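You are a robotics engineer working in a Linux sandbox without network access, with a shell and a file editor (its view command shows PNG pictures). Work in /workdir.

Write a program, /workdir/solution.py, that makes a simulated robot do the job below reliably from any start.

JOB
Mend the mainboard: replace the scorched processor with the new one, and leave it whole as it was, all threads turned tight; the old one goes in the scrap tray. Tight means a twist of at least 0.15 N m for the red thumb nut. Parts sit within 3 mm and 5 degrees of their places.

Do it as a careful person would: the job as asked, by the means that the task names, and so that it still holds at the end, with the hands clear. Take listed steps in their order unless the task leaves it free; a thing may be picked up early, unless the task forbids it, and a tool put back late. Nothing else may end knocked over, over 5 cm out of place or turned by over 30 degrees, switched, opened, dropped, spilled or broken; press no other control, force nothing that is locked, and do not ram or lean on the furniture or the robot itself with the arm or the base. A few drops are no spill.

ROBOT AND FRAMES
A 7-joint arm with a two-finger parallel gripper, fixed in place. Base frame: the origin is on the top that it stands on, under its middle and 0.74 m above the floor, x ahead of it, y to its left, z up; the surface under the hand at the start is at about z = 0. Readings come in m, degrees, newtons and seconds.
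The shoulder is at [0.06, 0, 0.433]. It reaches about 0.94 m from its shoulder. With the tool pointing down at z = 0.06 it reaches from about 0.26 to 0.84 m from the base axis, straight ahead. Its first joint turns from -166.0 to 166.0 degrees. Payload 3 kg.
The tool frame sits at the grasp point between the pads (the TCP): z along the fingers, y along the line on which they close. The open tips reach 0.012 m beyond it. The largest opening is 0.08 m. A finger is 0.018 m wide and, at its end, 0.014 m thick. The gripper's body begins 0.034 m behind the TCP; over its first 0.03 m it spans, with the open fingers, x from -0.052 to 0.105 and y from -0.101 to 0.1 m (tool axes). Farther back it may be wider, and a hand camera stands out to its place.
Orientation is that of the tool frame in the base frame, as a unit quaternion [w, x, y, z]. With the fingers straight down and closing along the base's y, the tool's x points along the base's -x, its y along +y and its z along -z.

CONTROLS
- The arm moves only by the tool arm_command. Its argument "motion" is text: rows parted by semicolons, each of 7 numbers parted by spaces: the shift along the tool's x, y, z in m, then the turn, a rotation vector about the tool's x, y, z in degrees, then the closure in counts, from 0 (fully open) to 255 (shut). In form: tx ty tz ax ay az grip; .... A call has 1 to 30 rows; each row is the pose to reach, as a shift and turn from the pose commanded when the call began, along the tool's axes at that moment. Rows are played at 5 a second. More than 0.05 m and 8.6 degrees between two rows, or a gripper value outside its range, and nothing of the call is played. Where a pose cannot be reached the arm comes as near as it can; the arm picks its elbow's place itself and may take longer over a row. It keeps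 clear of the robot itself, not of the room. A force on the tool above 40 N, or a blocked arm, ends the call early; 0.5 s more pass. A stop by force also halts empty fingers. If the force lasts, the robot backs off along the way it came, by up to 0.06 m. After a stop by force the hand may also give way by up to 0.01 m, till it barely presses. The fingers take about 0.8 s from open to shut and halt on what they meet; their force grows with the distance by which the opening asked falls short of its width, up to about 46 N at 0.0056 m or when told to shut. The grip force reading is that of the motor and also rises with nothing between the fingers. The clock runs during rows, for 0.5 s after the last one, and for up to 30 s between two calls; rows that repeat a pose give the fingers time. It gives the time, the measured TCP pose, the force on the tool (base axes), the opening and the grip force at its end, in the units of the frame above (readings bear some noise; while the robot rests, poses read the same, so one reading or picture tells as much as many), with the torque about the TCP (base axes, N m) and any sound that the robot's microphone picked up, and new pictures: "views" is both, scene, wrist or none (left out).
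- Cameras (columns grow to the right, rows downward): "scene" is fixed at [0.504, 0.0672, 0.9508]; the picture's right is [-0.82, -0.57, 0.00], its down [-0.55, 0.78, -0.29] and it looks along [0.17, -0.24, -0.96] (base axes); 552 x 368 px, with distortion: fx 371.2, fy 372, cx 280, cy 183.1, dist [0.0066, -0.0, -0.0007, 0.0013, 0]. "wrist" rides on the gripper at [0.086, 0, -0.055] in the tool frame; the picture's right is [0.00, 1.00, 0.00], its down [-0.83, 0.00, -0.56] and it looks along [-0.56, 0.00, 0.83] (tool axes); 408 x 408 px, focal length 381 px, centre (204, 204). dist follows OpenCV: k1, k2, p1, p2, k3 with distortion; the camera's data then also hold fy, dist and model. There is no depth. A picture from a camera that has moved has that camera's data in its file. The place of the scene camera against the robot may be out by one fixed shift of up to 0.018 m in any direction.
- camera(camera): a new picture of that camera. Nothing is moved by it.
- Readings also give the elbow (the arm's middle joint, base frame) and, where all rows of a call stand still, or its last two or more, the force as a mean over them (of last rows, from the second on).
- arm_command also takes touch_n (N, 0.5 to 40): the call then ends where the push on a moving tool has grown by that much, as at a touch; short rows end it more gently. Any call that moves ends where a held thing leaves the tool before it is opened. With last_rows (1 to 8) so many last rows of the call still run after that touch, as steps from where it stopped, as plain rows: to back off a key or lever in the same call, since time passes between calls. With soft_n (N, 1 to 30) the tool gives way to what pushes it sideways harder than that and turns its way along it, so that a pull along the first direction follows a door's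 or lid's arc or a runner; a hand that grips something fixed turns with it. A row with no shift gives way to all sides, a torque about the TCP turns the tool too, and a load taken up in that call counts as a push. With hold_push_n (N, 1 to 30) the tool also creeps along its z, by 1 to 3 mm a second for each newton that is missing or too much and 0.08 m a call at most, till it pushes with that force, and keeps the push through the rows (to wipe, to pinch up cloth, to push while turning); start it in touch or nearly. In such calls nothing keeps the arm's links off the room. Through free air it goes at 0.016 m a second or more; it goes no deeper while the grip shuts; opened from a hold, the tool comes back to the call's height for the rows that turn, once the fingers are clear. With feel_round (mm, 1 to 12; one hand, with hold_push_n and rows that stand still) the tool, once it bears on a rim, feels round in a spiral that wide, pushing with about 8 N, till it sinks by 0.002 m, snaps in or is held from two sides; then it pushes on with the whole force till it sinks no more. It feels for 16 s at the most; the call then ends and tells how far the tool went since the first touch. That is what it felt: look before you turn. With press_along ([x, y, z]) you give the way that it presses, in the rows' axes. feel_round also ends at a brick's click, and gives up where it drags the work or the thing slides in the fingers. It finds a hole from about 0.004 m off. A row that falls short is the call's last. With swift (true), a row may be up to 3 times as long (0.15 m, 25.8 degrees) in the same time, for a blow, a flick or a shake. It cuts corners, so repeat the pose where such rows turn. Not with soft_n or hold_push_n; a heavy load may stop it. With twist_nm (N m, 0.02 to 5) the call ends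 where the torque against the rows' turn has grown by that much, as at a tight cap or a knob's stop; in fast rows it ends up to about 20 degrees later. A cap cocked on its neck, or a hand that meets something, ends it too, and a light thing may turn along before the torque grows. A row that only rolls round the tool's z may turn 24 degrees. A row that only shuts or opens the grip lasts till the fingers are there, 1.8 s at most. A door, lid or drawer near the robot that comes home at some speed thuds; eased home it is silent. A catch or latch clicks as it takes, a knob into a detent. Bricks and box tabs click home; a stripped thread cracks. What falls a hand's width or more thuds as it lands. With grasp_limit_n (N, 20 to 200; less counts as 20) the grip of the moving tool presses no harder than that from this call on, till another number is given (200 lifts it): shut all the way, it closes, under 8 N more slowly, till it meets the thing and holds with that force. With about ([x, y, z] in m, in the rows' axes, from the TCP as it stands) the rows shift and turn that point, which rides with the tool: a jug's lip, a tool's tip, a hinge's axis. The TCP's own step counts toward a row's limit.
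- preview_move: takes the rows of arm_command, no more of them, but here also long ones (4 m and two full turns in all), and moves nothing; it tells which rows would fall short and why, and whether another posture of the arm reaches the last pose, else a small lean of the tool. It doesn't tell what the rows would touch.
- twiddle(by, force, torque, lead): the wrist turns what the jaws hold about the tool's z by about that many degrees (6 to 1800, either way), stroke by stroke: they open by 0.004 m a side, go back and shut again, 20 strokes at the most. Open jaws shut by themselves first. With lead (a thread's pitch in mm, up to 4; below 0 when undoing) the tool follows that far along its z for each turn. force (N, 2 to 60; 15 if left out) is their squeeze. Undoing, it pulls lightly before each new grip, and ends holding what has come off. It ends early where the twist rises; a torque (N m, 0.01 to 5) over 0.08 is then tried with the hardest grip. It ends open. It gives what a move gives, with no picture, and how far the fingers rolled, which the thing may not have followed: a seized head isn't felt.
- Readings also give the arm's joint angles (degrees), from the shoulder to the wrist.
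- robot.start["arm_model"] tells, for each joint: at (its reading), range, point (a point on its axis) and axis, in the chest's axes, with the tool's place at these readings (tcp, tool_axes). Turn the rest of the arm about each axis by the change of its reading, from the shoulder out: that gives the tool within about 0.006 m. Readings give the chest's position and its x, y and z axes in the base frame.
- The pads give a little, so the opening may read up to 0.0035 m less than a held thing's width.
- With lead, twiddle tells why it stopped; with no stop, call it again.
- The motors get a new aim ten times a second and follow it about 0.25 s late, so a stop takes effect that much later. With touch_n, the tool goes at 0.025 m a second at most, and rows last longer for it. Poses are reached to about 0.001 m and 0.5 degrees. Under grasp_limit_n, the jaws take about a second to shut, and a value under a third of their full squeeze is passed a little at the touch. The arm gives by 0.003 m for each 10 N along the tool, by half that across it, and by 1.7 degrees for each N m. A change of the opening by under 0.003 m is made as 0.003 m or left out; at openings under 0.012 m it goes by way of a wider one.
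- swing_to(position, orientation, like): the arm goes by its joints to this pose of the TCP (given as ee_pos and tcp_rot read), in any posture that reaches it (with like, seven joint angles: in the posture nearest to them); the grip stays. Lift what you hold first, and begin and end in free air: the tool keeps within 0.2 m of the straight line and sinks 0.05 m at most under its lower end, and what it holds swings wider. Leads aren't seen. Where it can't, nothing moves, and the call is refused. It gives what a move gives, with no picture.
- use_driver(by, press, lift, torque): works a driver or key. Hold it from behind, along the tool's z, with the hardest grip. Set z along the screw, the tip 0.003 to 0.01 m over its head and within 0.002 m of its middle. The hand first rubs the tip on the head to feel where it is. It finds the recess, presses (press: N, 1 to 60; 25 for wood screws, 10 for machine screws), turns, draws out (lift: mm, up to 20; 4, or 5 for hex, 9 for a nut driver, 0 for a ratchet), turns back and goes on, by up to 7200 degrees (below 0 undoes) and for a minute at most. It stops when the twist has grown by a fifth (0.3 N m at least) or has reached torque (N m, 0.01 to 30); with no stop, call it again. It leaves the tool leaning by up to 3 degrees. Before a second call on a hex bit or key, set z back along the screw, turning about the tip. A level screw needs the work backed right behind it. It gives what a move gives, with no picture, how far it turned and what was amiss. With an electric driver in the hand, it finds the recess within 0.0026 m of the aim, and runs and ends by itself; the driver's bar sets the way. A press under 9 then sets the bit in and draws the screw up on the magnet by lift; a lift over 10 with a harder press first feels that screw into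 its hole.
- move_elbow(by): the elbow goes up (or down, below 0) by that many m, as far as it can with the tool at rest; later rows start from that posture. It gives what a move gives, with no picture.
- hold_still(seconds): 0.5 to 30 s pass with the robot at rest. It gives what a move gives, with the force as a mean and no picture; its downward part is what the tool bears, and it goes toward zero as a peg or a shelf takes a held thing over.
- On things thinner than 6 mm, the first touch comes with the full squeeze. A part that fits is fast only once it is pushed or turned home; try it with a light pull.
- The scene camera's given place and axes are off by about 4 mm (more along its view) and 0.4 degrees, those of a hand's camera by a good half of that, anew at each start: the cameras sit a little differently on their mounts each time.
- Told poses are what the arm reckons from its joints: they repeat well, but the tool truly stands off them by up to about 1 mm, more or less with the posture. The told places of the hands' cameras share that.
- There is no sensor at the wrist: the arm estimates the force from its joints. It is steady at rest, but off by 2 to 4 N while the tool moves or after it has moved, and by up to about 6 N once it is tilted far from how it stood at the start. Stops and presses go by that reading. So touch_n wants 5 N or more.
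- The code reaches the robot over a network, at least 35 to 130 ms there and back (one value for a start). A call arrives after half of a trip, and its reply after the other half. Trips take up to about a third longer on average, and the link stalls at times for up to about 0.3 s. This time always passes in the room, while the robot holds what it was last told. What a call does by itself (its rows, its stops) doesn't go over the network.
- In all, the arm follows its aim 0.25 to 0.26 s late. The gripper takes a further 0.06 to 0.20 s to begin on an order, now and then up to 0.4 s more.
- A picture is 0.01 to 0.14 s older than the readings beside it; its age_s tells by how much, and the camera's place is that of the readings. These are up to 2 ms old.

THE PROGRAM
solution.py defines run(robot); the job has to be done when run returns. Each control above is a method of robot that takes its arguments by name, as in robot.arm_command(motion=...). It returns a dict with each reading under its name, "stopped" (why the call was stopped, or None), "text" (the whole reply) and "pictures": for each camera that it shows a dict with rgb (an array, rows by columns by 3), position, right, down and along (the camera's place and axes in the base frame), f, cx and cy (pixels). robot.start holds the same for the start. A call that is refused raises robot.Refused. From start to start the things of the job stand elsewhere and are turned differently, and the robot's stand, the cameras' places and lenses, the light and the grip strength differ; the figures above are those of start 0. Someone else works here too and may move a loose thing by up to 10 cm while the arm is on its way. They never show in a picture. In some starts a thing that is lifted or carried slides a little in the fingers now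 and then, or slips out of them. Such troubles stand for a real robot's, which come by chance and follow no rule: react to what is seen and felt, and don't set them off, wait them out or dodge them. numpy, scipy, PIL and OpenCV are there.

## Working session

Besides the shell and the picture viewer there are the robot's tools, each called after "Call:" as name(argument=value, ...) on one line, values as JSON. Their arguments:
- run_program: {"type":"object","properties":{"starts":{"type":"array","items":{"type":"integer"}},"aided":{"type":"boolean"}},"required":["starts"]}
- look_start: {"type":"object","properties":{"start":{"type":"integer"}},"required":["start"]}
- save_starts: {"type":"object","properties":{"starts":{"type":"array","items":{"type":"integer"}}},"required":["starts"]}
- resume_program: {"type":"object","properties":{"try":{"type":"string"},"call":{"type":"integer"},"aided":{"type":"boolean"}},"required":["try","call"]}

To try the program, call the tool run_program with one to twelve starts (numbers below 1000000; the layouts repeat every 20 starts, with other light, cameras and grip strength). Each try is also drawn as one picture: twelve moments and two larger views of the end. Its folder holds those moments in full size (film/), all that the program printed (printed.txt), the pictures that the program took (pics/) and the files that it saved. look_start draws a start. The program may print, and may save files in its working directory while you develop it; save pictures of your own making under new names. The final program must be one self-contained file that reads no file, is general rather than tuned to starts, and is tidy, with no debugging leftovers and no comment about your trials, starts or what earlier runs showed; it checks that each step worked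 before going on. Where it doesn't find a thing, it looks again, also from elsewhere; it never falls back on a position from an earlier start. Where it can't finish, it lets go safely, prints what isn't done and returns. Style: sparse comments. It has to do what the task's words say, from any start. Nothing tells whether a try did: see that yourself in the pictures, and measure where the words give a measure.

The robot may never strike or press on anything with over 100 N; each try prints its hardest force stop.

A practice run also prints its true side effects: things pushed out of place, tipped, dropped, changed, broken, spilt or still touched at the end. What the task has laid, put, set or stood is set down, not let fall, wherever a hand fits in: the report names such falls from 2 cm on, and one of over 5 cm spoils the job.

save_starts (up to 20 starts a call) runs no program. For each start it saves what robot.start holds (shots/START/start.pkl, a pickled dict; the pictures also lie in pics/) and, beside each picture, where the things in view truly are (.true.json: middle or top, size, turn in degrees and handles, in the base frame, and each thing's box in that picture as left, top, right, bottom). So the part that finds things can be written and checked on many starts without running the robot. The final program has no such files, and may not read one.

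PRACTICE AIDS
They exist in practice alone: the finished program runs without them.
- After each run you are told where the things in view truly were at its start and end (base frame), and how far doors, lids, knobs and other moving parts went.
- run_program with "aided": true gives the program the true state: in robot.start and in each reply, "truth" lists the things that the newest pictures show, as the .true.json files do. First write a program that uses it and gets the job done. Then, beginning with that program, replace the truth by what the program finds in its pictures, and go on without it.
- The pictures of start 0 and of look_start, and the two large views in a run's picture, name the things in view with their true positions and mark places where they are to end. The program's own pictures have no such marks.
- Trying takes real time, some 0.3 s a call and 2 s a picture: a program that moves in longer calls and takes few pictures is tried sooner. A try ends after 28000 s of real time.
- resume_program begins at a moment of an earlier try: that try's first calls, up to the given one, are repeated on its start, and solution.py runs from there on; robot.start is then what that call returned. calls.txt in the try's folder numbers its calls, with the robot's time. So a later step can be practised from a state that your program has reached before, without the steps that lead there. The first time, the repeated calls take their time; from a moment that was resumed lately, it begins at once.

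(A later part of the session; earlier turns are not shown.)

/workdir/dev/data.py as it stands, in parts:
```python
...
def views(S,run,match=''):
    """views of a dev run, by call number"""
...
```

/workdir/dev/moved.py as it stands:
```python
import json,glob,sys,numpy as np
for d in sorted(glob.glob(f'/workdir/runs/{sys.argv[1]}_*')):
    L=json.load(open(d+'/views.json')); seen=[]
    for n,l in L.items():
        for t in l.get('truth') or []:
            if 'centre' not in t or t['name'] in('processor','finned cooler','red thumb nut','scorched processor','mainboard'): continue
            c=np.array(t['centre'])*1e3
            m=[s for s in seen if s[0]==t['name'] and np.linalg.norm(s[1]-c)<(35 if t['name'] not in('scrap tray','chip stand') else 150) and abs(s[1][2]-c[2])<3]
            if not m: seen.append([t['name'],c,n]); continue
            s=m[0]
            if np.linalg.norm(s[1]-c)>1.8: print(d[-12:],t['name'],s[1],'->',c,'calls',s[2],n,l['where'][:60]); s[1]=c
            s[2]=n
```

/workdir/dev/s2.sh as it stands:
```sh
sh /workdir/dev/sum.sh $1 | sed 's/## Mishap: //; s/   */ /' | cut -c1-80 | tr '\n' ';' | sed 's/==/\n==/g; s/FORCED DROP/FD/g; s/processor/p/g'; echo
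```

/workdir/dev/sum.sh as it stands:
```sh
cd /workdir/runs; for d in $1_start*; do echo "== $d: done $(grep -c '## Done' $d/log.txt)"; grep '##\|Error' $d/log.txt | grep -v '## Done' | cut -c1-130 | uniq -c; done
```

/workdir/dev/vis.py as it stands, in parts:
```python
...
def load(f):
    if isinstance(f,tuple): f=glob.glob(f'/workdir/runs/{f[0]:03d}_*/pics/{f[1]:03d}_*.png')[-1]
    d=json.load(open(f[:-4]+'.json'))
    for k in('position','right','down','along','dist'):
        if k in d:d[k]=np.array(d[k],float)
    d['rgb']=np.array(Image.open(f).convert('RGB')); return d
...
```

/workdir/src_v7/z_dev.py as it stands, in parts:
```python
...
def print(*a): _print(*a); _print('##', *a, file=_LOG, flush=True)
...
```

Call:
run_program(starts=[200,201,202,203,204,205,206,207,208,209,214,219], aided=true)

```text
start 200: the program ran to its end; ended at 1296 s after 409 calls; force stops 0; side effects: none; picture: runs/023_start200/film.png
truly, at the start (base frame, m): processor middle [0.725, -0.085, 0.018], turned 180.0 degrees; finned cooler middle [0.63, -0.253, 0.04], turned -180.0 degrees; red thumb nut middle [0.68, -0.253, 0.051], turned -180.0 degrees; red thumb nut middle [0.58, -0.253, 0.051], turned -180.0 degrees; scrap tray top [0.527, -0.094, 0.004], turned -158.0 degrees; dimmer cover middle [0.297, -0.345, 0.041], turned 180.0 degrees; cartridge fuse middle [0.37, -0.163, 0.011], turned -180.0 degrees; fuse rest middle [0.37, -0.14, 0.005], turned 180.0 degrees; ring choke middle [0.3, -0.175, 0.007], turned -180.0 degrees; cartridge fuse middle [0.37, -0.119, 0.011], turned -180.0 degrees; triac module middle [0.235, -0.175, 0.017], turned 180.0 degrees; ring choke middle [0.3, -0.115, 0.007], turned -180.0 degrees; mainboard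 middle [0.63, -0.245, 0.02], turned -180.0 degrees; scrap tray middle [0.527, -0.094, 0.011], turned -158.0 degrees; triac module middle [0.235, -0.115, 0.017], turned 180.0 degrees; leaflet middle [0.66, -0.539, 0.133], turned 180.0 degrees
truly, at the end (base frame, m): finned cooler middle [0.629, -0.253, 0.04], turned 179.0 degrees; red thumb nut middle [0.679, -0.252, 0.05], turned -94.0 degrees; red thumb nut middle [0.579, -0.251, 0.05], turned 84.0 degrees; scorched processor middle [0.528, -0.093, 0.007], turned 22.0 degrees; scrap tray top [0.528, -0.094, 0.004], turned -158.0 degrees; mainboard middle [0.629, -0.244, 0.02], turned 179.0 degrees; scrap tray middle [0.528, -0.094, 0.011], turned -158.0 degrees; chip stand middle [0.725, -0.085, 0.008], turned -180.0 degrees; orange fuse carton middle [0.835, -0.25, 0.009], turned -90.0 degrees; leaflet middle [0.66, -0.539, 0.133], turned 180.0 degrees; white triac carton middle [0.835, -0.12, 0.009], turned -90.0 degrees; blue mailer right inner wall middle [0.929, -0.159, 0.002], turned to 0.0 degrees (shut 90.0, open 0.0); dimmer cover middle [0.297, -0.345, 0.041], turned 180.0 degrees; blue mailer right wall top middle [0.962, -0.159, 0.002], turned to 0.0 degrees (shut 90.0, open 0.0)
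truly, parts that move: blue mailer right inner wall turns from 90 (shut) to 0 (open) degrees: 0 at the start, 0 to 0 on the way, 0 at the end; blue mailer right wall top turns from 90 (shut) to 0 (open) degrees: 0 at the start, 0 to 0 on the way, 0 at the end; blue mailer right back ear turns from 90 (shut) to 0 (open) degrees: 0 at the start, 0 to 0 on the way, 0 at the end; blue mailer right outer wall turns from 90 (shut) to 0 (open) degrees: -0 at the start, -0 to -0 on the way, -0 at the end; blue mailer right lid wing turns from 90 (shut) to 0 (open) degrees: 0 at the start, 0 to 0 on the way, 0 at the end; blue mailer right front ear turns from 90 (shut) to 0 (open) degrees: -0 at the start, -0 to -0 on the way, -0 at the end

start 201: the program ran to its end; ended at 1209 s after 380 calls; force stops 0; side effects: none; picture: runs/023_start201/film.png
truly, at the start (base frame, m): processor middle [0.675, -0.085, 0.018], turned 180.0 degrees; finned cooler middle [0.58, -0.253, 0.04], turned -180.0 degrees; red thumb nut middle [0.63, -0.253, 0.051], turned -180.0 degrees; red thumb nut middle [0.53, -0.253, 0.051], turned -180.0 degrees; scrap tray top [0.496, -0.099, 0.004], turned -93.0 degrees; scrap tray middle [0.496, -0.099, 0.011], turned -93.0 degrees; cartridge fuse middle [0.32, -0.119, 0.011], turned -180.0 degrees; chip stand middle [0.675, -0.085, 0.008], turned 180.0 degrees; fuse rest middle [0.32, -0.14, 0.005], turned 180.0 degrees; cartridge fuse middle [0.32, -0.163, 0.011], turned -180.0 degrees; ring choke middle [0.25, -0.115, 0.007], turned -180.0 degrees; mainboard middle [0.58, -0.245, 0.02], turned -180.0 degrees; ring choke middle [0.25, -0.175, 0.007], turned -180.0 degrees
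truly, at the end (base frame, m): finned cooler middle [0.581, -0.252, 0.04], turned 178.0 degrees; red thumb nut middle [0.629, -0.253, 0.051], turned -14.0 degrees; red thumb nut middle [0.53, -0.25, 0.05], turned -39.0 degrees; scorched processor middle [0.496, -0.1, 0.007], turned -93.0 degrees; scrap tray top [0.496, -0.1, 0.004], turned -93.0 degrees; mainboard middle [0.58, -0.244, 0.02], turned 178.0 degrees; scrap tray middle [0.496, -0.1, 0.011], turned -93.0 degrees; chip stand middle [0.675, -0.085, 0.008], turned -180.0 degrees; orange fuse carton middle [0.785, -0.25, 0.009], turned -90.0 degrees; leaflet middle [0.61, -0.539, 0.133], turned 180.0 degrees; white triac carton middle [0.785, -0.12, 0.009], turned -90.0 degrees; blue mailer right inner wall middle [0.879, -0.159, 0.002], turned to 0.0 degrees (shut 90.0, open 0.0); dimmer cover middle [0.247, -0.345, 0.041], turned 180.0 degrees; blue mailer right wall top middle [0.912, -0.159, 0.002], turned to 0.0 degrees (shut 90.0, open 0.0)
truly, parts that move: blue mailer right inner wall turns from 90 (shut) to 0 (open) degrees: 0 at the start, 0 to 0 on the way, 0 at the end; blue mailer right wall top turns from 90 (shut) to 0 (open) degrees: 0 at the start, 0 to 0 on the way, 0 at the end; blue mailer right back ear turns from 90 (shut) to 0 (open) degrees: 0 at the start, 0 to 0 on the way, 0 at the end; blue mailer right outer wall turns from 90 (shut) to 0 (open) degrees: -0 at the start, -0 to -0 on the way, -0 at the end; blue mailer right front ear turns from 90 (shut) to 0 (open) degrees: -0 at the start, -0 to -0 on the way, -0 at the end; blue mailer right lid wing turns from 90 (shut) to 0 (open) degrees: 0 at the start, 0 to 0 on the way, 0 at the end

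start 202: the program ran to its end; ended at 1267 s after 401 calls; force stops 0; side effects: none; picture: runs/023_start202/film.png
truly, at the start (base frame, m): processor middle [0.725, -0.085, 0.018], turned 180.0 degrees; finned cooler middle [0.63, -0.253, 0.04], turned -180.0 degrees; red thumb nut middle [0.68, -0.253, 0.051], turned -180.0 degrees; red thumb nut middle [0.58, -0.253, 0.051], turned -180.0 degrees; scrap tray top [0.545, -0.093, 0.004], turned 95.0 degrees; cartridge fuse middle [0.37, -0.163, 0.011], turned -180.0 degrees; cartridge fuse middle [0.37, -0.119, 0.011], turned -180.0 degrees; fuse rest middle [0.37, -0.14, 0.005], turned 180.0 degrees; scrap tray middle [0.545, -0.093, 0.011], turned 95.0 degrees; mainboard middle [0.63, -0.245, 0.02], turned 180.0 degrees; dimmer cover middle [0.297, -0.345, 0.041], turned 180.0 degrees; triac module middle [0.235, -0.175, 0.017], turned 180.0 degrees; triac module middle [0.235, -0.115, 0.017], turned 180.0 degrees; chip stand middle [0.725, -0.085, 0.008], turned 180.0 degrees
truly, at the end (base frame, m): finned cooler middle [0.627, -0.255, 0.04], turned 179.0 degrees; red thumb nut middle [0.678, -0.255, 0.05], turned -148.0 degrees; red thumb nut middle [0.578, -0.253, 0.05], turned 144.0 degrees; scorched processor middle [0.545, -0.093, 0.007], turned -85.0 degrees; scrap tray top [0.544, -0.094, 0.004], turned 95.0 degrees; mainboard middle [0.628, -0.246, 0.02], turned 179.0 degrees; scrap tray middle [0.544, -0.094, 0.011], turned 95.0 degrees; chip stand middle [0.725, -0.085, 0.008], turned 180.0 degrees; orange fuse carton middle [0.835, -0.25, 0.009], turned -90.0 degrees; leaflet middle [0.66, -0.539, 0.133], turned 180.0 degrees; white triac carton middle [0.835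, -0.12, 0.009], turned -90.0 degrees; fuse rest middle [0.37, -0.14, 0.005], turned 180.0 degrees; cartridge fuse middle [0.37, -0.119, 0.011], turned -180.0 degrees; blue mailer right inner wall middle [0.929, -0.159, 0.002], turned to 0.0 degrees (shut 90.0, open 0.0); dimmer cover middle [0.297, -0.345, 0.041], turned 180.0 degrees; blue mailer right wall top middle [0.962, -0.159, 0.002], turned to 0.0 degrees (shut 90.0, open 0.0)
truly, parts that move: blue mailer right inner wall turns from 90 (shut) to 0 (open) degrees: 0 at the start, 0 to 0 on the way, 0 at the end; blue mailer right lid wing turns from 90 (shut) to 0 (open) degrees: 0 at the start, 0 to 0 on the way, 0 at the end; blue mailer right wall top turns from 90 (shut) to 0 (open) degrees: 0 at the start, 0 to 0 on the way, 0 at the end; blue mailer right back ear turns from 90 (shut) to 0 (open) degrees: 0 at the start, 0 to 0 on the way, 0 at the end; blue mailer right outer wall turns from 90 (shut) to 0 (open) degrees: -0 at the start, -0 to -0 on the way, -0 at the end; blue mailer right front ear turns from 90 (shut) to 0 (open) degrees: -0 at the start, -0 to -0 on the way, -0 at the end

start 203: the program ran to its end; ended at 1230 s after 369 calls; force stops 0; side effects: none; picture: runs/023_start203/film.png
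truly, at the start (base frame, m): processor middle [0.625, -0.135, 0.018], turned 180.0 degrees; finned cooler middle [0.53, -0.303, 0.04], turned -180.0 degrees; red thumb nut middle [0.58, -0.303, 0.051], turned -180.0 degrees; red thumb nut middle [0.48, -0.303, 0.051], turned -180.0 degrees; scrap tray top [0.503, -0.105, 0.004], turned -178.0 degrees; scrap tray middle [0.503, -0.105, 0.011], turned -178.0 degrees; mainboard middle [0.53, -0.295, 0.02], turned -180.0 degrees; chip stand middle [0.625, -0.135, 0.008], turned 180.0 degrees; white triac carton middle [0.735, -0.17, 0.009], turned -90.0 degrees; orange fuse carton middle [0.735, -0.3, 0.009], turned -90.0 degrees; blue mailer right inner wall middle [0.829, -0.209, 0.002], turned to 0.0 degrees (shut 90.0, open 0.0); blue mailer right wall top middle [0.862, -0.209, 0.002], turned to 0.0 degrees (shut 90.0, open 0.0); leaflet middle [0.56, -0.589, 0.133], turned 180.0 degrees; dimmer cover middle [0.197, -0.395, 0.041], turned 180.0 degrees
truly, at the end (base frame, m): finned cooler middle [0.529, -0.304, 0.04], turned 180.0 degrees; red thumb nut middle [0.579, -0.303, 0.05], turned -49.0 degrees; red thumb nut middle [0.479, -0.303, 0.05], turned 54.0 degrees; scorched processor middle [0.504, -0.105, 0.007], turned -178.0 degrees; scrap tray top [0.506, -0.106, 0.004], turned -178.0 degrees; mainboard middle [0.529, -0.295, 0.02], turned 180.0 degrees; chip stand middle [0.625, -0.135, 0.008], turned 180.0 degrees; scrap tray middle [0.506, -0.106, 0.011], turned -178.0 degrees; orange fuse carton middle [0.735, -0.3, 0.009], turned -90.0 degrees; leaflet middle [0.56, -0.589, 0.133], turned 180.0 degrees; white triac carton middle [0.735, -0.17, 0.009], turned -90.0 degrees; fuse rest middle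 [0.27, -0.19, 0.005], turned 180.0 degrees; cartridge fuse middle [0.27, -0.169, 0.011], turned -180.0 degrees; blue mailer right inner wall middle [0.829, -0.209, 0.002], turned to 0.0 degrees (shut 90.0, open 0.0); dimmer cover middle [0.197, -0.395, 0.041], turned 180.0 degrees; blue mailer right wall top middle [0.862, -0.209, 0.002], turned to 0.0 degrees (shut 90.0, open 0.0)
truly, parts that move: blue mailer right inner wall turns from 90 (shut) to 0 (open) degrees: 0 at the start, 0 to 0 on the way, 0 at the end; blue mailer right wall top turns from 90 (shut) to 0 (open) degrees: 0 at the start, 0 to 0 on the way, 0 at the end; blue mailer right lid wing turns from 90 (shut) to 0 (open) degrees: 0 at the start, 0 to 0 on the way, 0 at the end; blue mailer right back ear turns from 90 (shut) to 0 (open) degrees: 0 at the start, 0 to 0 on the way, 0 at the end; blue mailer right outer wall turns from 90 (shut) to 0 (open) degrees: -0 at the start, -0 to -0 on the way, -0 at the end; blue mailer right front ear turns from 90 (shut) to 0 (open) degrees: -0 at the start, -0 to -0 on the way, -0 at the end

start 204: the program ran to its end; ended at 1191 s after 313 calls; force stops 0; side effects: none; picture: runs/023_start204/film.png
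truly, at the start (base frame, m): processor middle [0.675, -0.085, 0.018], turned 180.0 degrees; finned cooler middle [0.58, -0.253, 0.04], turned -180.0 degrees; red thumb nut middle [0.63, -0.253, 0.051], turned -180.0 degrees; red thumb nut middle [0.53, -0.253, 0.051], turned -180.0 degrees; scrap tray top [0.51, -0.09, 0.004], turned 78.0 degrees; dimmer cover middle [0.247, -0.345, 0.041], turned 180.0 degrees; leaflet middle [0.015, -0.539, 0.133], turned 180.0 degrees; ring choke middle [0.25, -0.175, 0.007], turned -180.0 degrees; cartridge fuse middle [0.32, -0.163, 0.011], turned -180.0 degrees; fuse rest middle [0.32, -0.14, 0.005], turned 180.0 degrees; cartridge fuse middle [0.32, -0.119, 0.011], turned -180.0 degrees; leaflet middle [0.61, -0.539, 0.133], turned 180.0 degrees
truly, at the end (base frame, m): finned cooler middle [0.578, -0.253, 0.04], turned -180.0 degrees; red thumb nut middle [0.629, -0.253, 0.05], turned -24.0 degrees; red thumb nut middle [0.529, -0.253, 0.05], turned -11.0 degrees; mainboard middle [0.579, -0.245, 0.02], turned 180.0 degrees; scrap tray middle [0.511, -0.089, 0.011], turned 78.0 degrees; chip stand middle [0.675, -0.085, 0.008], turned 180.0 degrees; orange fuse carton middle [0.785, -0.25, 0.009], turned -90.0 degrees; leaflet middle [0.61, -0.539, 0.133], turned 180.0 degrees; white triac carton middle [0.785, -0.12, 0.009], turned -90.0 degrees; blue mailer right inner wall middle [0.879, -0.159, 0.002], turned to 0.0 degrees (shut 90.0, open 0.0); dimmer cover middle [0.247, -0.345, 0.041], turned 180.0 degrees; blue mailer right wall top middle [0.912, -0.159, 0.002], turned to 0.0 degrees (shut 90.0, open 0.0)
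truly, parts that move: blue mailer right inner wall turns from 90 (shut) to 0 (open) degrees: 0 at the start, 0 to 0 on the way, 0 at the end; blue mailer right wall top turns from 90 (shut) to 0 (open) degrees: 0 at the start, 0 to 0 on the way, 0 at the end; blue mailer right outer wall turns from 90 (shut) to 0 (open) degrees: -0 at the start, -0 to -0 on the way, -0 at the end; blue mailer right back ear turns from 90 (shut) to 0 (open) degrees: 0 at the start, 0 to 0 on the way, 0 at the end; blue mailer right front ear turns from 90 (shut) to 0 (open) degrees: -0 at the start, -0 to -0 on the way, -0 at the end; blue mailer right lid wing turns from 90 (shut) to 0 (open) degrees: 0 at the start, 0 to 0 on the way, 0 at the end

start 205: the program ran to its end; ended at 1167 s after 334 calls; force stops 0; side effects: none; picture: runs/023_start205/film.png
truly, at the start (base frame, m): processor middle [0.725, -0.085, 0.018], turned 180.0 degrees; finned cooler middle [0.63, -0.253, 0.04], turned -180.0 degrees; red thumb nut middle [0.68, -0.253, 0.051], turned -180.0 degrees; red thumb nut middle [0.58, -0.253, 0.051], turned -180.0 degrees; scrap tray top [0.578, -0.079, 0.004], turned -179.0 degrees; scrap tray middle [0.578, -0.079, 0.011], turned -179.0 degrees; cartridge fuse middle [0.37, -0.119, 0.011], turned -180.0 degrees; fuse rest middle [0.37, -0.14, 0.005], turned 180.0 degrees; cartridge fuse middle [0.37, -0.163, 0.011], turned -180.0 degrees; ring choke middle [0.3, -0.115, 0.007], turned -180.0 degrees; chip stand middle [0.725, -0.085, 0.008], turned 180.0 degrees; triac module middle [0.235, -0.115, 0.017], turned 180.0 degrees; ring choke middle [0.3, -0.175, 0.007], turned -180.0 degrees
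truly, at the end (base frame, m): finned cooler middle [0.629, -0.252, 0.04], turned -180.0 degrees; red thumb nut middle [0.679, -0.253, 0.051], turned -18.0 degrees; red thumb nut middle [0.579, -0.252, 0.05], turned -46.0 degrees; scorched processor middle [0.579, -0.078, 0.007], turned 1.0 degrees; scrap tray top [0.578, -0.079, 0.004], turned -179.0 degrees; mainboard middle [0.629, -0.244, 0.02], turned 180.0 degrees; scrap tray middle [0.578, -0.079, 0.011], turned -179.0 degrees; chip stand middle [0.725, -0.085, 0.008], turned 180.0 degrees; orange fuse carton middle [0.835, -0.25, 0.009], turned -90.0 degrees; leaflet middle [0.66, -0.539, 0.133], turned 180.0 degrees; white triac carton middle [0.835, -0.12, 0.009], turned -90.0 degrees; cartridge fuse middle [0.37, -0.163, 0.011], turned -180.0 degrees; fuse rest middle [0.37, -0.14, 0.005], turned 180.0 degrees; cartridge fuse middle [0.37, -0.119, 0.011], turned -180.0 degrees; blue mailer right inner wall middle [0.929, -0.159, 0.002], turned to 0.0 degrees (shut 90.0, open 0.0); dimmer cover middle [0.297, -0.345, 0.041], turned 180.0 degrees
truly, parts that move: blue mailer right inner wall turns from 90 (shut) to 0 (open) degrees: 0 at the start, 0 to 0 on the way, 0 at the end; blue mailer right wall top turns from 90 (shut) to 0 (open) degrees: 0 at the start, 0 to 0 on the way, 0 at the end; blue mailer right back ear turns from 90 (shut) to 0 (open) degrees: 0 at the start, 0 to 0 on the way, 0 at the end; blue mailer right outer wall turns from 90 (shut) to 0 (open) degrees: -0 at the start, -0 to -0 on the way, -0 at the end; blue mailer right lid wing turns from 90 (shut) to 0 (open) degrees: 0 at the start, 0 to 0 on the way, 0 at the end

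start 206: the program ran to its end; ended at 1272 s after 408 calls; force stops 0; side effects: none; picture: runs/023_start206/film.png
truly, at the start (base frame, m): processor middle [0.625, -0.085, 0.018], turned 180.0 degrees; finned cooler middle [0.53, -0.253, 0.04], turned -180.0 degrees; red thumb nut middle [0.58, -0.253, 0.051], turned -180.0 degrees; red thumb nut middle [0.48, -0.253, 0.051], turned -180.0 degrees; scrap tray top [0.518, -0.076, 0.004], turned -14.0 degrees; scrap tray middle [0.518, -0.076, 0.011], turned -14.0 degrees; chip stand middle [0.625, -0.085, 0.008], turned 180.0 degrees
truly, at the end (base frame, m): finned cooler middle [0.527, -0.252, 0.04], turned -180.0 degrees; red thumb nut middle [0.576, -0.253, 0.051], turned -30.0 degrees; red thumb nut middle [0.476, -0.252, 0.05], turned -56.0 degrees; scorched processor middle [0.518, -0.075, 0.007], turned -14.0 degrees; scrap tray top [0.518, -0.076, 0.004], turned -14.0 degrees; mainboard middle [0.526, -0.245, 0.02], turned 180.0 degrees; scrap tray middle [0.518, -0.076, 0.011], turned -14.0 degrees; chip stand middle [0.625, -0.085, 0.008], turned -180.0 degrees; orange fuse carton middle [0.735, -0.25, 0.009], turned -90.0 degrees; leaflet middle [0.56, -0.539, 0.133], turned 180.0 degrees; white triac carton middle [0.735, -0.12, 0.009], turned -90.0 degrees; cartridge fuse middle [0.27, -0.163, 0.011], turned -180.0 degrees; fuse rest middle [0.27, -0.14, 0.005], turned 180.0 degrees; cartridge fuse middle [0.27, -0.119, 0.011], turned -180.0 degrees; dimmer cover middle [0.197, -0.345, 0.041], turned 180.0 degrees; blue mailer right inner wall middle [0.829, -0.159, 0.002], turned to 0.0 degrees (shut 90.0, open 0.0)
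truly, parts that move: blue mailer right inner wall turns from 90 (shut) to 0 (open) degrees: 0 at the start, 0 to 0 on the way, 0 at the end; blue mailer right wall top turns from 90 (shut) to 0 (open) degrees: 0 at the start, 0 to 0 on the way, 0 at the end; blue mailer right back ear turns from 90 (shut) to 0 (open) degrees: 0 at the start, 0 to 0 on the way, 0 at the end; blue mailer right outer wall turns from 90 (shut) to 0 (open) degrees: -0 at the start, -0 to -0 on the way, -0 at the end; blue mailer right lid wing turns from 90 (shut) to 0 (open) degrees: 0 at the start, 0 to 0 on the way, 0 at the end; blue mailer right front ear turns from 90 (shut) to 0 (open) degrees: -0 at the start, -0 to -0 on the way, -0 at the end

start 207: the program ran to its end; ended at 1340 s after 365 calls; force stops 0; side effects: none; picture: runs/023_start207/film.png
truly, at the start (base frame, m): processor middle [0.675, -0.085, 0.018], turned 180.0 degrees; finned cooler middle [0.58, -0.253, 0.04], turned -180.0 degrees; red thumb nut middle [0.63, -0.253, 0.051], turned -180.0 degrees; red thumb nut middle [0.53, -0.253, 0.051], turned -180.0 degrees; scrap tray top [0.566, -0.08, 0.004], turned -173.0 degrees; dimmer cover middle [0.247, -0.345, 0.041], turned 180.0 degrees; leaflet middle [0.015, -0.539, 0.133], turned 180.0 degrees; orange relay middle [0.185, -0.227, 0.014], turned 180.0 degrees; leaflet middle [0.61, -0.539, 0.133], turned 180.0 degrees; ring choke middle [0.25, -0.175, 0.007], turned -180.0 degrees; cartridge fuse middle [0.32, -0.163, 0.011], turned -180.0 degrees; triac module middle [0.185, -0.175, 0.017], turned 180.0 degrees; cross screwdriver middle [0.015, -0.4, 0.015], turned -180.0 degrees; fuse rest middle [0.32, -0.14,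 0.005], turned 180.0 degrees; screw rack middle [0.015, -0.347, 0.006], turned 180.0 degrees; cartridge fuse middle [0.32, -0.119, 0.011], turned -180.0 degrees
truly, at the end (base frame, m): finned cooler middle [0.579, -0.255, 0.04], turned 179.0 degrees; red thumb nut middle [0.629, -0.255, 0.051], turned -7.0 degrees; red thumb nut middle [0.529, -0.254, 0.05], turned -28.0 degrees; scorched processor middle [0.568, -0.081, 0.007], turned -174.0 degrees; scrap tray top [0.567, -0.08, 0.004], turned -173.0 degrees; mainboard middle [0.579, -0.247, 0.02], turned 179.0 degrees; scrap tray middle [0.567, -0.08, 0.011], turned -173.0 degrees; chip stand middle [0.675, -0.085, 0.008], turned -180.0 degrees; orange fuse carton middle [0.785, -0.25, 0.009], turned -90.0 degrees; leaflet middle [0.61, -0.539, 0.133], turned 180.0 degrees; white triac carton middle [0.785, -0.12, 0.009], turned -90.0 degrees; blue mailer right inner wall middle [0.879, -0.159, 0.002], turned to 0.0 degrees (shut 90.0, open 0.0); dimmer cover middle [0.247, -0.345, 0.041], turned 180.0 degrees; blue mailer right wall top middle [0.912, -0.159, 0.002], turned to 0.0 degrees (shut 90.0, open 0.0)
truly, parts that move: blue mailer right inner wall turns from 90 (shut) to 0 (open) degrees: 0 at the start, 0 to 0 on the way, 0 at the end; blue mailer right wall top turns from 90 (shut) to 0 (open) degrees: 0 at the start, 0 to 0 on the way, 0 at the end; blue mailer right back ear turns from 90 (shut) to 0 (open) degrees: 0 at the start, 0 to 0 on the way, 0 at the end; blue mailer right outer wall turns from 90 (shut) to 0 (open) degrees: -0 at the start, -0 to -0 on the way, -0 at the end; blue mailer right front ear turns from 90 (shut) to 0 (open) degrees: -0 at the start, -0 to -0 on the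 way, -0 at the end; blue mailer right lid wing turns from 90 (shut) to 0 (open) degrees: 0 at the start, 0 to 0 on the way, 0 at the end

start 208: the program ran to its end; ended at 1183 s after 359 calls; force stops 0; side effects: none; picture: runs/023_start208/film.png
truly, at the start (base frame, m): processor middle [0.625, -0.135, 0.018], turned 180.0 degrees; finned cooler middle [0.53, -0.303, 0.04], turned -180.0 degrees; red thumb nut middle [0.58, -0.303, 0.051], turned -180.0 degrees; red thumb nut middle [0.48, -0.303, 0.051], turned -180.0 degrees; scrap tray top [0.44, -0.144, 0.004], turned 2.0 degrees; scrap tray middle [0.44, -0.144, 0.011], turned 2.0 degrees; mainboard middle [0.53, -0.295, 0.02], turned 180.0 degrees; chip stand middle [0.625, -0.135, 0.008], turned 180.0 degrees; ring choke middle [0.2, -0.225, 0.007], turned 180.0 degrees; ring choke middle [0.2, -0.165, 0.007], turned 180.0 degrees; dimmer cover middle [0.197, -0.395, 0.041], turned 180.0 degrees; triac module middle [0.135, -0.225, 0.017], turned 180.0 degrees; triac module middle [0.135, -0.165, 0.017], turned 180.0 degrees; white triac carton middle [0.735, -0.17, 0.009], turned -90.0 degrees
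truly, at the end (base frame, m): finned cooler middle [0.529, -0.304, 0.04], turned 179.0 degrees; red thumb nut middle [0.579, -0.303, 0.05], turned -71.0 degrees; red thumb nut middle [0.479, -0.302, 0.05], turned 44.0 degrees; scorched processor middle [0.438, -0.144, 0.007], turned -178.0 degrees; scrap tray top [0.438, -0.144, 0.004], turned 1.0 degrees; mainboard middle [0.529, -0.295, 0.02], turned 179.0 degrees; scrap tray middle [0.438, -0.144, 0.011], turned 1.0 degrees; chip stand middle [0.625, -0.135, 0.008], turned -180.0 degrees; orange fuse carton middle [0.735, -0.3, 0.009], turned -90.0 degrees; leaflet middle [0.558, -0.591, 0.133], turned -180.0 degrees; white triac carton middle [0.735, -0.17, 0.009], turned -90.0 degrees; blue mailer right inner wall middle [0.829, -0.209, 0.002], turned to 0.0 degrees (shut 90.0, open 0.0); dimmer cover middle [0.197, -0.395, 0.041], turned 180.0 degrees; ring choke middle [0.2, -0.225, 0.007], turned 180.0 degrees; blue mailer right wall top middle [0.862, -0.209, 0.002], turned to 0.0 degrees (shut 90.0, open 0.0)
truly, parts that move: blue mailer right inner wall turns from 90 (shut) to 0 (open) degrees: 0 at the start, 0 to 0 on the way, 0 at the end; blue mailer right wall top turns from 90 (shut) to 0 (open) degrees: 0 at the start, 0 to 0 on the way, 0 at the end; blue mailer right back ear turns from 90 (shut) to 0 (open) degrees: 0 at the start, 0 to 0 on the way, 0 at the end; blue mailer right outer wall turns from 90 (shut) to 0 (open) degrees: -0 at the start, -0 to -0 on the way, -0 at the end; blue mailer right lid wing turns from 90 (shut) to 0 (open) degrees: 0 at the start, 0 to 0 on the way, 0 at the end; blue mailer right front ear turns from 90 (shut) to 0 (open) degrees: -0 at the start, -0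 to -0 on the way, -0 at the end

start 209: the program ran to its end; ended at 1242 s after 370 calls; force stops 0; side effects: none; picture: runs/023_start209/film.png
truly, at the start (base frame, m): processor middle [0.725, -0.085, 0.018], turned 180.0 degrees; finned cooler middle [0.63, -0.253, 0.04], turned -180.0 degrees; red thumb nut middle [0.68, -0.253, 0.051], turned -180.0 degrees; red thumb nut middle [0.58, -0.253, 0.051], turned -180.0 degrees; scrap tray top [0.567, -0.075, 0.004], turned -126.0 degrees; dimmer cover middle [0.297, -0.345, 0.041], turned 180.0 degrees; orange relay middle [0.235, -0.227, 0.014], turned 180.0 degrees; triac module middle [0.235, -0.175, 0.017], turned 180.0 degrees; ring choke middle [0.3, -0.175, 0.007], turned -180.0 degrees; cartridge fuse middle [0.37, -0.163, 0.011], turned -180.0 degrees; fuse rest middle [0.37, -0.14, 0.005], turned 180.0 degrees; triac module middle [0.235, -0.115, 0.017], turned 180.0 degrees; ring choke middle [0.3, -0.115, 0.007], turned -180.0 degrees; cartridge fuse middle [0.37, -0.119, 0.011], turned -180.0 degrees; cross screwdriver middle [0.065, -0.4, 0.015], turned -180.0 degrees; screw rack middle [0.065, -0.347, 0.006], turned 180.0 degrees
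truly, at the end (base frame, m): finned cooler middle [0.629, -0.253, 0.04], turned -180.0 degrees; red thumb nut middle [0.678, -0.253, 0.051], turned -51.0 degrees; red thumb nut middle [0.578, -0.252, 0.05], turned -39.0 degrees; scorched processor middle [0.567, -0.076, 0.007], turned -125.0 degrees; scrap tray top [0.567, -0.075, 0.004], turned -126.0 degrees; mainboard middle [0.628, -0.245, 0.02], turned 180.0 degrees; scrap tray middle [0.567, -0.075, 0.011], turned -126.0 degrees; chip stand middle [0.725, -0.085, 0.008], turned 180.0 degrees; orange fuse carton middle [0.835, -0.25, 0.009], turned -90.0 degrees; leaflet middle [0.66, -0.539, 0.133], turned 180.0 degrees; white triac carton middle [0.835, -0.12, 0.009], turned -90.0 degrees; cartridge fuse middle [0.37, -0.163, 0.011], turned -180.0 degrees; fuse rest middle [0.37, -0.14, 0.005], turned 180.0 degrees; cartridge fuse middle [0.37, -0.119, 0.011], turned -180.0 degrees; dimmer cover middle [0.297, -0.345, 0.041], turned 180.0 degrees; ring choke middle [0.3, -0.175, 0.007], turned -180.0 degrees
truly, parts that move: blue mailer right inner wall turns from 90 (shut) to 0 (open) degrees: 0 at the start, 0 to 0 on the way, 0 at the end; blue mailer right wall top turns from 90 (shut) to 0 (open) degrees: 0 at the start, 0 to 0 on the way, 0 at the end; blue mailer right outer wall turns from 90 (shut) to 0 (open) degrees: -0 at the start, -0 to -0 on the way, -0 at the end; blue mailer right lid wing turns from 90 (shut) to 0 (open) degrees: 0 at the start, 0 to 0 on the way, 0 at the end; blue mailer right back ear turns from 90 (shut) to 0 (open) degrees: 0 at the start, 0 to 0 on the way, 0 at the end

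start 214: the program ran to its end; ended at 1290 s after 369 calls; force stops 0; side effects: none; picture: runs/023_start214/film.png
truly, at the start (base frame, m): processor middle [0.625, -0.085, 0.018], turned 180.0 degrees; finned cooler middle [0.53, -0.253, 0.04], turned -180.0 degrees; red thumb nut middle [0.58, -0.253, 0.051], turned -180.0 degrees; red thumb nut middle [0.48, -0.253, 0.051], turned -180.0 degrees; scrap tray top [0.371, -0.26, 0.004], turned -21.0 degrees; chip stand middle [0.625, -0.085, 0.008], turned 180.0 degrees; cartridge fuse middle [0.27, -0.119, 0.011], turned -180.0 degrees; fuse rest middle [0.27, -0.14, 0.005], turned 180.0 degrees; white triac carton middle [0.735, -0.12, 0.009], turned -90.0 degrees; cartridge fuse middle [0.27, -0.163, 0.011], turned -180.0 degrees; mainboard middle [0.53, -0.245, 0.02], turned -180.0 degrees
truly, at the end (base frame, m): finned cooler middle [0.527, -0.253, 0.04], turned 180.0 degrees; red thumb nut middle [0.577, -0.254, 0.051], turned -23.0 degrees; red thumb nut middle [0.477, -0.252, 0.05], turned -42.0 degrees; scorched processor middle [0.373, -0.253, 0.007], turned -22.0 degrees; scrap tray top [0.371, -0.259, 0.004], turned -21.0 degrees; mainboard middle [0.528, -0.245, 0.02], turned 179.0 degrees; scrap tray middle [0.371, -0.259, 0.011], turned -21.0 degrees; chip stand middle [0.625, -0.085, 0.008], turned -180.0 degrees; orange fuse carton middle [0.735, -0.25, 0.009], turned -90.0 degrees; leaflet middle [0.56, -0.539, 0.133], turned 180.0 degrees; white triac carton middle [0.735, -0.12, 0.009], turned -90.0 degrees; fuse rest middle [0.27, -0.14, 0.005], turned 180.0 degrees; blue mailer right inner wall middle [0.829, -0.159, 0.002], turned to 0.0 degrees (shut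 90.0, open 0.0); dimmer cover middle [0.197, -0.345, 0.041], turned 180.0 degrees; blue mailer right wall top middle [0.862, -0.159, 0.002], turned to 0.0 degrees (shut 90.0, open 0.0)
truly, parts that move: blue mailer right inner wall turns from 90 (shut) to 0 (open) degrees: 0 at the start, 0 to 0 on the way, 0 at the end; blue mailer right wall top turns from 90 (shut) to 0 (open) degrees: 0 at the start, 0 to 0 on the way, 0 at the end; blue mailer right back ear turns from 90 (shut) to 0 (open) degrees: 0 at the start, 0 to 0 on the way, 0 at the end; blue mailer right outer wall turns from 90 (shut) to 0 (open) degrees: -0 at the start, -0 to -0 on the way, -0 at the end; blue mailer right lid wing turns from 90 (shut) to 0 (open) degrees: 0 at the start, 0 to 0 on the way, 0 at the end; blue mailer right front ear turns from 90 (shut) to 0 (open) degrees: -0 at the start, -0 to -0 on the way, -0 at the end

start 219: the program ran to its end; ended at 1320 s after 364 calls; force stops 0; side effects: none; picture: runs/023_start219/film.png
truly, at the start (base frame, m): processor middle [0.775, -0.185, 0.018], turned 180.0 degrees; finned cooler middle [0.68, -0.353, 0.04], turned -180.0 degrees; red thumb nut middle [0.73, -0.353, 0.051], turned -180.0 degrees; red thumb nut middle [0.63, -0.353, 0.051], turned -180.0 degrees; scrap tray top [0.599, -0.201, 0.004], turned 176.0 degrees; dimmer cover middle [0.347, -0.445, 0.041], turned 180.0 degrees; leaflet middle [0.115, -0.639, 0.133], turned 180.0 degrees; cross screwdriver middle [0.115, -0.5, 0.015], turned -180.0 degrees; screw rack middle [0.115, -0.447, 0.006], turned 180.0 degrees; orange relay middle [0.285, -0.327, 0.014], turned 180.0 degrees; dimmer chassis middle [0.115, -0.306, 0.029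], turned 180.0 degrees; triac module middle [0.285, -0.275, 0.017], turned 180.0 degrees; ring choke middle [0.35, -0.275, 0.007], turned -180.0 degrees; triac module middle [0.285, -0.215, 0.017], turned 180.0 degrees; cartridge fuse middle [0.42, -0.263, 0.011], turned -180.0 degrees; ring choke middle [0.35, -0.215, 0.007], turned -180.0 degrees
truly, at the end (base frame, m): finned cooler middle [0.679, -0.353, 0.04], turned -180.0 degrees; red thumb nut middle [0.728, -0.353, 0.051], turned 154.0 degrees; red thumb nut middle [0.628, -0.353, 0.05], turned -79.0 degrees; scorched processor middle [0.599, -0.2, 0.007], turned -4.0 degrees; scrap tray top [0.6, -0.201, 0.004], turned 176.0 degrees; mainboard middle [0.678, -0.345, 0.02], turned 180.0 degrees; scrap tray middle [0.6, -0.201, 0.011], turned 176.0 degrees; chip stand middle [0.775, -0.185, 0.008], turned 180.0 degrees; orange fuse carton middle [0.885, -0.35, 0.009], turned -90.0 degrees; leaflet middle [0.71, -0.639, 0.133], turned 180.0 degrees; white triac carton middle [0.885, -0.22, 0.009], turned -90.0 degrees; blue mailer right inner wall middle [0.979, -0.259, 0.002], turned to 0.0 degrees (shut 90.0, open 0.0); dimmer cover middle [0.347, -0.445, 0.041], turned 180.0 degrees; blue mailer right wall top middle [1.012, -0.259, 0.002], turned to 0.0 degrees (shut 90.0, open 0.0)
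truly, parts that move: blue mailer right inner wall turns from 90 (shut) to 0 (open) degrees: 0 at the start, 0 to 0 on the way, 0 at the end; blue mailer right wall top turns from 90 (shut) to 0 (open) degrees: 0 at the start, 0 to 0 on the way, 0 at the end; blue mailer right back ear turns from 90 (shut) to 0 (open) degrees: 0 at the start, 0 to 0 on the way, 0 at the end; blue mailer right front ear turns from 90 (shut) to 0 (open) degrees: -0 at the start, -0 to -0 on the way, -0 at the end; blue mailer right outer wall turns from 90 (shut) to 0 (open) degrees: -0 at the start, -0 to -0 on the way, -0 at the end
```

```bash
cd /workdir/dev; sh s2.sh 023; python moved.py 023
```

```text
== 023_start200: done 11;
== 023_start201: done 11;
== 023_start202: done 11;
== 023_start203: done 11;
== 023_start204: done 11;
== 023_start205: done 11;
== 023_start206: done 11;
== 023_start207: done 11; 2 the part slipped out of the fingers;
== 023_start208: done 11;
== 023_start209: done 11; 1 the part slipped out of the fingers;
== 023_start214: done 11;
== 023_start219: done 11;
023_start203 scrap tray [ 503. -105.   11.] -> [ 506. -106.   11.] calls 127 135 scrap_old>in_tray>locate>measure>view
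023_start208 scrap tray [ 440. -144.   11.] -> [ 438. -144.   11.] calls 123 131 scrap_old>in_tray>locate>measure>view
```

```bash
cd /workdir; for s in 206 202 214; do echo == $s; grep -E "fit watch_board|## Done" runs/023_start$s/log.txt | sed -E 's/ +fit watch_board BOARD [0-9./]+ //; s/ tl.*//' | tr '\n' ' ' | sed 's/## Done: /\n/g' | sed -E 's/ +/ /g; s/ -?[0-9]*\.[0-9]* ?\]/]/g' | cut -c1-330; echo; done; python - <<'EOF'
import json
V=json.load(open('/workdir/runs/023_start208/views.json'))
last=None
for n,v in V.items():
    for t in v.get('truth') or []:
        if t['name']=='leaflet' and t['centre'][0]>0.4:
            k=(t['centre'],t['yaw']%360)
            if k!=last: print(n,v['where'],k)
            last=k; ln=n
EOF
```

```text
== 206

find the mainboard [ 530.43 -252.42] y0.16 [ 530.16 -252.36] y0.13 [ 530.18 -252.48] y0.12 
take off the first nut [ 530.1 -252.49] y0.09 [ 530.25 -252.73] y0.09 [ 530.13 -252.51] y0.21 
take off the second nut [ 530.19 -252.37] y0.39 
lift off the cooler [ 530.03 -252.44] y0.35 
put the scorched processor in the scrap tray [ 529.34 -252.72] y0.36 [ 529.78 -252.94] y0.32 
seat the new processor [ 529.75 -252.71] y0.38 [ 529.98 -252.78] y0.36 
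put the cooler back [ 529.94 -252.61] y0.33 [ 529.32 -252.65] y0.48 [ 528.56 -251.99] y0.47 [ 528.14 -252.63] y0.64 
screw on the first nut [ 528.14 -252.62] y0.62 [ 528.33 -252.52] y0.59 [ 527.81 -252.61] y0.54 [ 528.01 -252.25] y0.68 [ 528.18 -252.62] y0.64 
screw on the second nut [ 528.09 -252.29] y0.73 [ 527.33 -252.04] y0.14 [ 527.63 -252.26] y-0.21 [ 527.45 -252.46] y-0.23 [ 527.78 -251.99] y0.08 [ 526.77 -251.82] y-0.34 
tighten both nuts [ 526.04 -252.77] y-0.14 
look the work over 

== 202

find the mainboard [ 630.47 -253.57] y-0.07 [ 630.35 -253.57] y0.16 [ 630.12 -253.61] y-0.02 
take off the first nut [ 630.28 -253.55] y-0.07 [ 630.04 -253.69] y-0.07 [ 630.33 -253.78] y-0.20 
take off the second nut [ 630.41 -253.96] y-0.13 
lift off the cooler [ 630.33 -253.71] y-0.14 
put the scorched processor in the scrap tray [ 630.51 -254.12] y-0.17 [ 630.6 -253.9] y-0.19 [ 630.51 -253.98] y-0.14 
seat the new processor [ 630.22 -254.11] y-0.19 [ 630.43 -254.03] y-0.11 
put the cooler back [ 630.47 -254.26] y-0.16 [ 630.05 -254.12] y0.11 [ 629.56 -254.22] y-0.04 [ 629.22 -254.03] y0.03 
screw on the first nut [ 629.09 -254.34] y-0.04 [ 628.87 -254.] y-0.17 [ 629.13 -253.74] y-0.03 [ 629.05 -254.22] y-0.17 
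screw on the second nut [ 629.26 -254.24] y-0.11 [ 628.62 -254.28] y-0.22 [ 629.08 -254.39] y-0.17 [ 628.5 -253.58] y-0.89 [ 628.77 -253.58] y-0.83 [ 628.44 -254.06] y-0.89 
tighten both nuts [ 628.65 -254.27] y-0.97 
look the work over 

== 214

find the mainboard [ 530.72 -253.] y0.35 [ 530.23 -252.92] y0.20 [ 530.22 -253.37] y0.45 
take off the first nut [ 530.05 -254.1] y0.56 [ 530.12 -253.97] y0.59 [ 530.07 -254.01] y0.52 
take off the second nut [ 530.49 -253.53] y0.69 
lift off the cooler [ 530.19 -253.61] y0.60 
put the scorched processor in the scrap tray [ 530.18 -253.9] y0.57 [ 530.49 -253.97] y0.57 [ 530.37 -253.84] y0.57 [ 530.37 -253.81] y0.57 [ 530.4 -253.79] y0.59 [ 530.36 -253.79] y0.60 [ 530.46 -253.67] y0.62 
seat the new processor [ 530.19 -253.74] y0.63 [ 530.35 -253.75] y0.64 
put the cooler back [ 530.28 -253.43] y0.57 [ 530.1 -253.2] y0.39 [ 529.7 -253.36] y0.54 [ 528.96 -253.52] y0.52 
screw on the first nut [ 528.9 -254.01] y0.60 [ 529.02 -253.84] y0.46 [ 529.15 -253.8] y0.48 [ 529.02 -254.05] y0.41 [ 528.96 -253.97] y0.43 
screw on the second nut [ 529.04 -253.33] y0.51 [ 528.68 -253.68] y0.08 [ 528.49 -253.26] y0.04 [ 528.27 -253.55] y-0.33 
tighten both nuts [ 528.23 -253.56] y-0.34 
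look the work over 

8 survey>view ([0.558, -0.591, 0.133], 180.0)
```

```bash
cd /workdir; awk '/Done: screw on the second/{f=1} /Done: tighten/{f=0} f' runs/023_start206/log.txt | grep -E "watch_board|feel \{'touch_n': 5|wring|twist" | sed -E 's/tighten>nip_up>//; s/\{[^}]*\}//; s/ q3.*//; s/ tl[0-9.]*//; s/ +/ /g' | cut -c1-100 | tail -75
```

```text
307 t1140 wring [ 577.9 -252.2 68.4] y6.0 F[-2.7, 1.8, -0.1] Tz0.11 w28.8/0.0
 >> twist 0.19 [(-21.0, 0.032)]
309 t1141 wring>grasp [ 578.6 -252.6 68.3] y6.0 F[-1.7, 2.5, 1.4] Tz0.2 w20.9/40.9
310 t1143 wring [ 578.6 -252.9 68.3] y-53.9 F[-2.7, 1.0, 1.2] Tz0.4 w20.9/40.8
311 t1144 wring>jaws [ 578. -252.6 68.1] y-54.0 F[-2.9, 0.4, 0.9] Tz0.15 w29.0/0.0
312 t1145 wring [ 578.4 -252.1 68.2] y6.2 F[-2.0, 0.4, 3.2] Tz0.05 w29.0/0.1
 >> twist 0.25 [(-26.0, 0.032)]
 fit watch_board BOARD 0.97/270 [ 527.63 -252.26 -0.16] y-0.21 d [ 0.3 -0.22 0. 0. -0. -0.35] *0/1 f
319 t1155 engage>close_on>feel [ 479.1 -252.4 68.3] y1.6 F[-1.0, 0.1, 1.2] Tz0.1 w35.9/0.1
320 t1156 wring>grasp [ 478.9 -252.2 68.3] y1.6 F[-1.0, 0.2, 0.6] Tz0.15 w20.7/40.3
321 t1158 wring [ 478.3 -252.3 68.1] y-58.2 F[-1.8, -1.2, 0.2] Tz0.27 w20.9/40.8
322 t1159 wring>jaws [ 478.3 -252.2 68. ] y-58.2 F[-2.0, -1.5, -0.3] Tz0.08 w29.0/0.0
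323 t1161 wring [ 478.6 -252.5 67.9] y1.8 F[-2.2, -1.3, 1.7] Tz0.05 w29.0/0.1
 >> twist 0.19 [(-53.0, 0.031)]
325 t1162 wring>grasp [ 478.5 -252.3 67.8] y1.7 F[-2.5, 0.0, 2.0] Tz0.15 w20.7/40.7
326 t1164 wring [ 478.4 -252.4 67.8] y-58.0 F[-2.1, -0.6, -0.4] Tz0.3 w20.9/40.8
327 t1165 wring>jaws [ 478.3 -252.4 67.7] y-58.2 F[-1.9, -0.2, -0.1] Tz0.11 w29.0/0.1
328 t1166 wring [ 479. -252.2 67.9] y2.2 F[-2.5, -0.6, 0.2] Tz0.09 w29.0/0.0
 >> twist 0.19 [(-54.0, 0.031)]
 fit watch_board BOARD 0.98/210 [ 527.45 -252.46 -0.16] y-0.23 d [-0.18 -0.2 0. 0. -0. -0.02] *0/1 f
335 t1176 engage>close_on>feel [ 577.7 -252.5 68.8] y6.2 F[-0.4, 0.0, 1.9] Tz0.0 w36.1/0.1
336 t1177 wring>grasp [ 577.9 -252.6 67.8] y6.2 F[-1.6, -0.4, 1.8] Tz0.02 w20.7/41.2
337 t1179 wring [ 578.3 -252.6 68. ] y-53.5 F[-1.2, 0.8, 3.4] Tz0.21 w20.9/41.3
338 t1181 wring>jaws [ 578.3 -252.6 67.9] y-53.6 F[-0.2, 1.3, 1.7] Tz0.05 w29.0/0.0
339 t1182 wring [ 578. -252.1 67.9] y6.7 F[-1.9, -0.5, 1.4] Tz0.14 w29.0/0.1
 >> twist 0.16 [(-29.0, 0.032)]
341 t1183 wring>grasp [ 578. -252.5 67.8] y6.3 F[0.6, -1.8, 1.9] Tz0.08 w20.7/40.6
342 t1185 wring [ 578.5 -252.6 67.8] y-53.2 F[-2.2, 0.4, 3.0] Tz0.3 w20.9/41.2
343 t1186 wring>jaws [ 578.5 -252.6 67.7] y-53.7 F[-1.5, 0.7, 2.8] Tz0.06 w29.0/0.0
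344 t1187 wring [ 578.2 -252.3 67.8] y6.7 F[-2.3, -1.1, 1.1] Tz0.09 w29.0/0.0
 >> twist 0.24 [(-29.0, 0.032)]
 fit watch_board BOARD 0.97/265 [ 527.78 -251.99 -0.16] y0.08 d [ 0.32 0.47 0. 0. -0. 0.31] *0/1 fir
351 t1197 engage>close_on>feel [ 478.8 -252.4 68.8] y2.2 F[-1.3, 0.3, 2.1] Tz0.07 w36.1/0.2
352 t1198 wring>grasp [ 478.7 -252.2 68.8] y2.6 F[-0.7, 4.4, 3.4] Tz0.15 w20.7/40.7
353 t1200 wring [ 478.3 -252.3 68.8] y-57.5 F[-1.1, 1.0, 0.7] Tz0.16 w20.9/40.5
354 t1201 wring>jaws [ 478.3 -252.3 68.7] y-57.6 F[-1.6, 0.8, 0.3] Tz0.03 w29.0/0.0
355 t1202 wring [ 478.6 -252.3 68.5] y2.9 F[-1.9, 0.5, -0.6] Tz0.05 w29.0/0.0
 >> twist 0.13 [(-54.0, 0.031)]
357 t1203 wring>grasp [ 478.6 -252.2 68.6] y2.5 F[-2.4, 1.2, -0.6] Tz0.11 w20.7/41.6
358 t1205 wring [ 478.3 -252.1 68.6] y-57.6 F[-4.8, -0.4, 4.9] Tz0.16 w20.7/40.3
359 t1207 wring>jaws [ 478.1 -252.1 68.5] y-57.8 F[-2.2, 1.4, 2.1] Tz0.14 w29.0/0.1
360 t1208 wring [ 478.8 -251.6 68.2] y2.9 F[-3.2, -0.6, 1.1] Tz0.08 w29.0/0.0
 >> twist 0.02 [(-54.0, 0.031)]
362 t1209 wring>grasp [ 478.9 -252. 68.2] y2.6 F[-3.4, 0.8, 0.7] Tz0.15 w20.7/40.6
363 t1211 wring [ 478.5 -252.4 68.2] y-57.6 F[-6.1, -0.1, 3.6] Tz0.06 w20.7/40.5
364 t1213 wring>jaws [ 478.5 -252.4 68.1] y-57.7 F[-2.4, 0.9, 1.0] Tz0.07 w28.8/0.1
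365 t1214 wring [ 478.8 -252.6 68. ] y2.6 F[-2.6, 0.8, -0.1] Tz0.06 w28.8/0.0
 >> twist -0.01 [(-54.0, 0.031)]
367 t1215 wring>grasp [ 478.9 -251.9 67.9] y2.6 F[-3.6, 3.1, -0.1] Tz0.1 w20.7/40.8
368 t1217 wring [ 478.4 -252.4 67.9] y-57.2 F[-3.1, 1.1, 1.3] Tz0.15 w20.7/41.3
369 t1218 wring>jaws [ 478.4 -252.4 68. ] y-57.4 F[-1.9, 1.3, 0.9] Tz0.08 w28.8/0.0
370 t1220 wring [ 478.8 -252.1 68.2] y3.1 F[-2.3, -0.7, 1.1] Tz0.13 w28.8/0.0
 >> twist 0.07 [(-55.0, 0.031)]
372 t1221 wring>grasp [ 478.4 -252.1 68.3] y2.3 F[-3.9, -0.3, 1.6] Tz0.07 w20.7/41.3
373 t1223 wring [ 477.8 -252.2 68.2] y-57.4 F[-4.4, -0.2, 2.5] Tz0.13 w20.7/40.7
374 t1224 wring>jaws [ 478.7 -252.8 68.1] y-57.5 F[-2.7, 1.8, 1.4] Tz0.11 w28.8/0.0
375 t1225 wring [ 478.6 -251.7 69.1] y3.1 F[-1.4, 1.2, 0.7] Tz0.07 w28.8/0.1
 >> twist 0.02 [(-55.0, 0.031)]
377 t1226 wring>grasp [ 478.3 -251.8 69. ] y2.3 F[-2.1, 0.0, 0.4] Tz0.13 w20.7/40.9
378 t1228 wring [ 478.2 -252.2 69.1] y-57.1 F[0.7, 0.6, 0.6] Tz0.32 w20.7/41.1
379 t1229 wring>jaws [ 478.2 -252.2 69.1] y-57.4 F[-1.1, 0.9, -0.2] Tz0.13 w28.8/0.0
380 t1230 wring [ 478.6 -251.9 68.7] y2.5 F[-1.7, 0.7, 1.1] Tz0.0 w28.8/0.0
 >> twist 0.19 [(-56.0, 0.031)]
 fit watch_board BOARD 0.97/271 [ 526.77 -251.82 -0.16] y-0.34 d [-1. 0.18 -0. 0. -0. -0.42] *0/1 fi
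387 t1240 engage>close_on>feel [ 477.3 -252.5 68.4] y1.5 F[-3.4, -1.0, 2.9] Tz0.04 w35.7/0.0
388 t1241 wring>grasp [ 477.2 -252. 68.4] y1.6 F[-4.1, 1.0, 1.8] Tz0.12 w20.7/41.3
389 t1243 wring [ 477.6 -252.4 68.4] y-58.2 F[1.9, 1.4, 0.5] Tz0.32 w20.7/41.0
390 t1245 wring>jaws [ 477.6 -252.4 68.3] y-58.3 F[-2.3, -1.1, 1.0] Tz0.13 w28.8/0.1
391 t1246 wring [ 478. -252.3 68.1] y1.8 F[-0.2, 0.5, -0.8] Tz0.04 w28.8/0.0
 >> twist 0.19 [(-56.0, 0.031)]
393 t1247 wring>grasp [ 477.7 -252.2 68. ] y1.7 F[-0.7, 2.3, -0.2] Tz0.08 w20.7/41.1
394 t1249 wring [ 477.6 -252.5 68.1] y-58.1 F[0.2, 2.3, 0.7] Tz0.25 w20.7/40.9
395 t1251 wring>jaws [ 477.6 -252.4 68. ] y-58.2 F[-1.3, 0.6, 1.3] Tz0.06 w28.8/0.1
396 t1252 wring [ 478.1 -251.8 67.7] y2.3 F[-2.1, 1.2, 0.3] Tz0.01 w28.8/0.0
 >> twist 0.19 [(-56.0, 0.031)]
```

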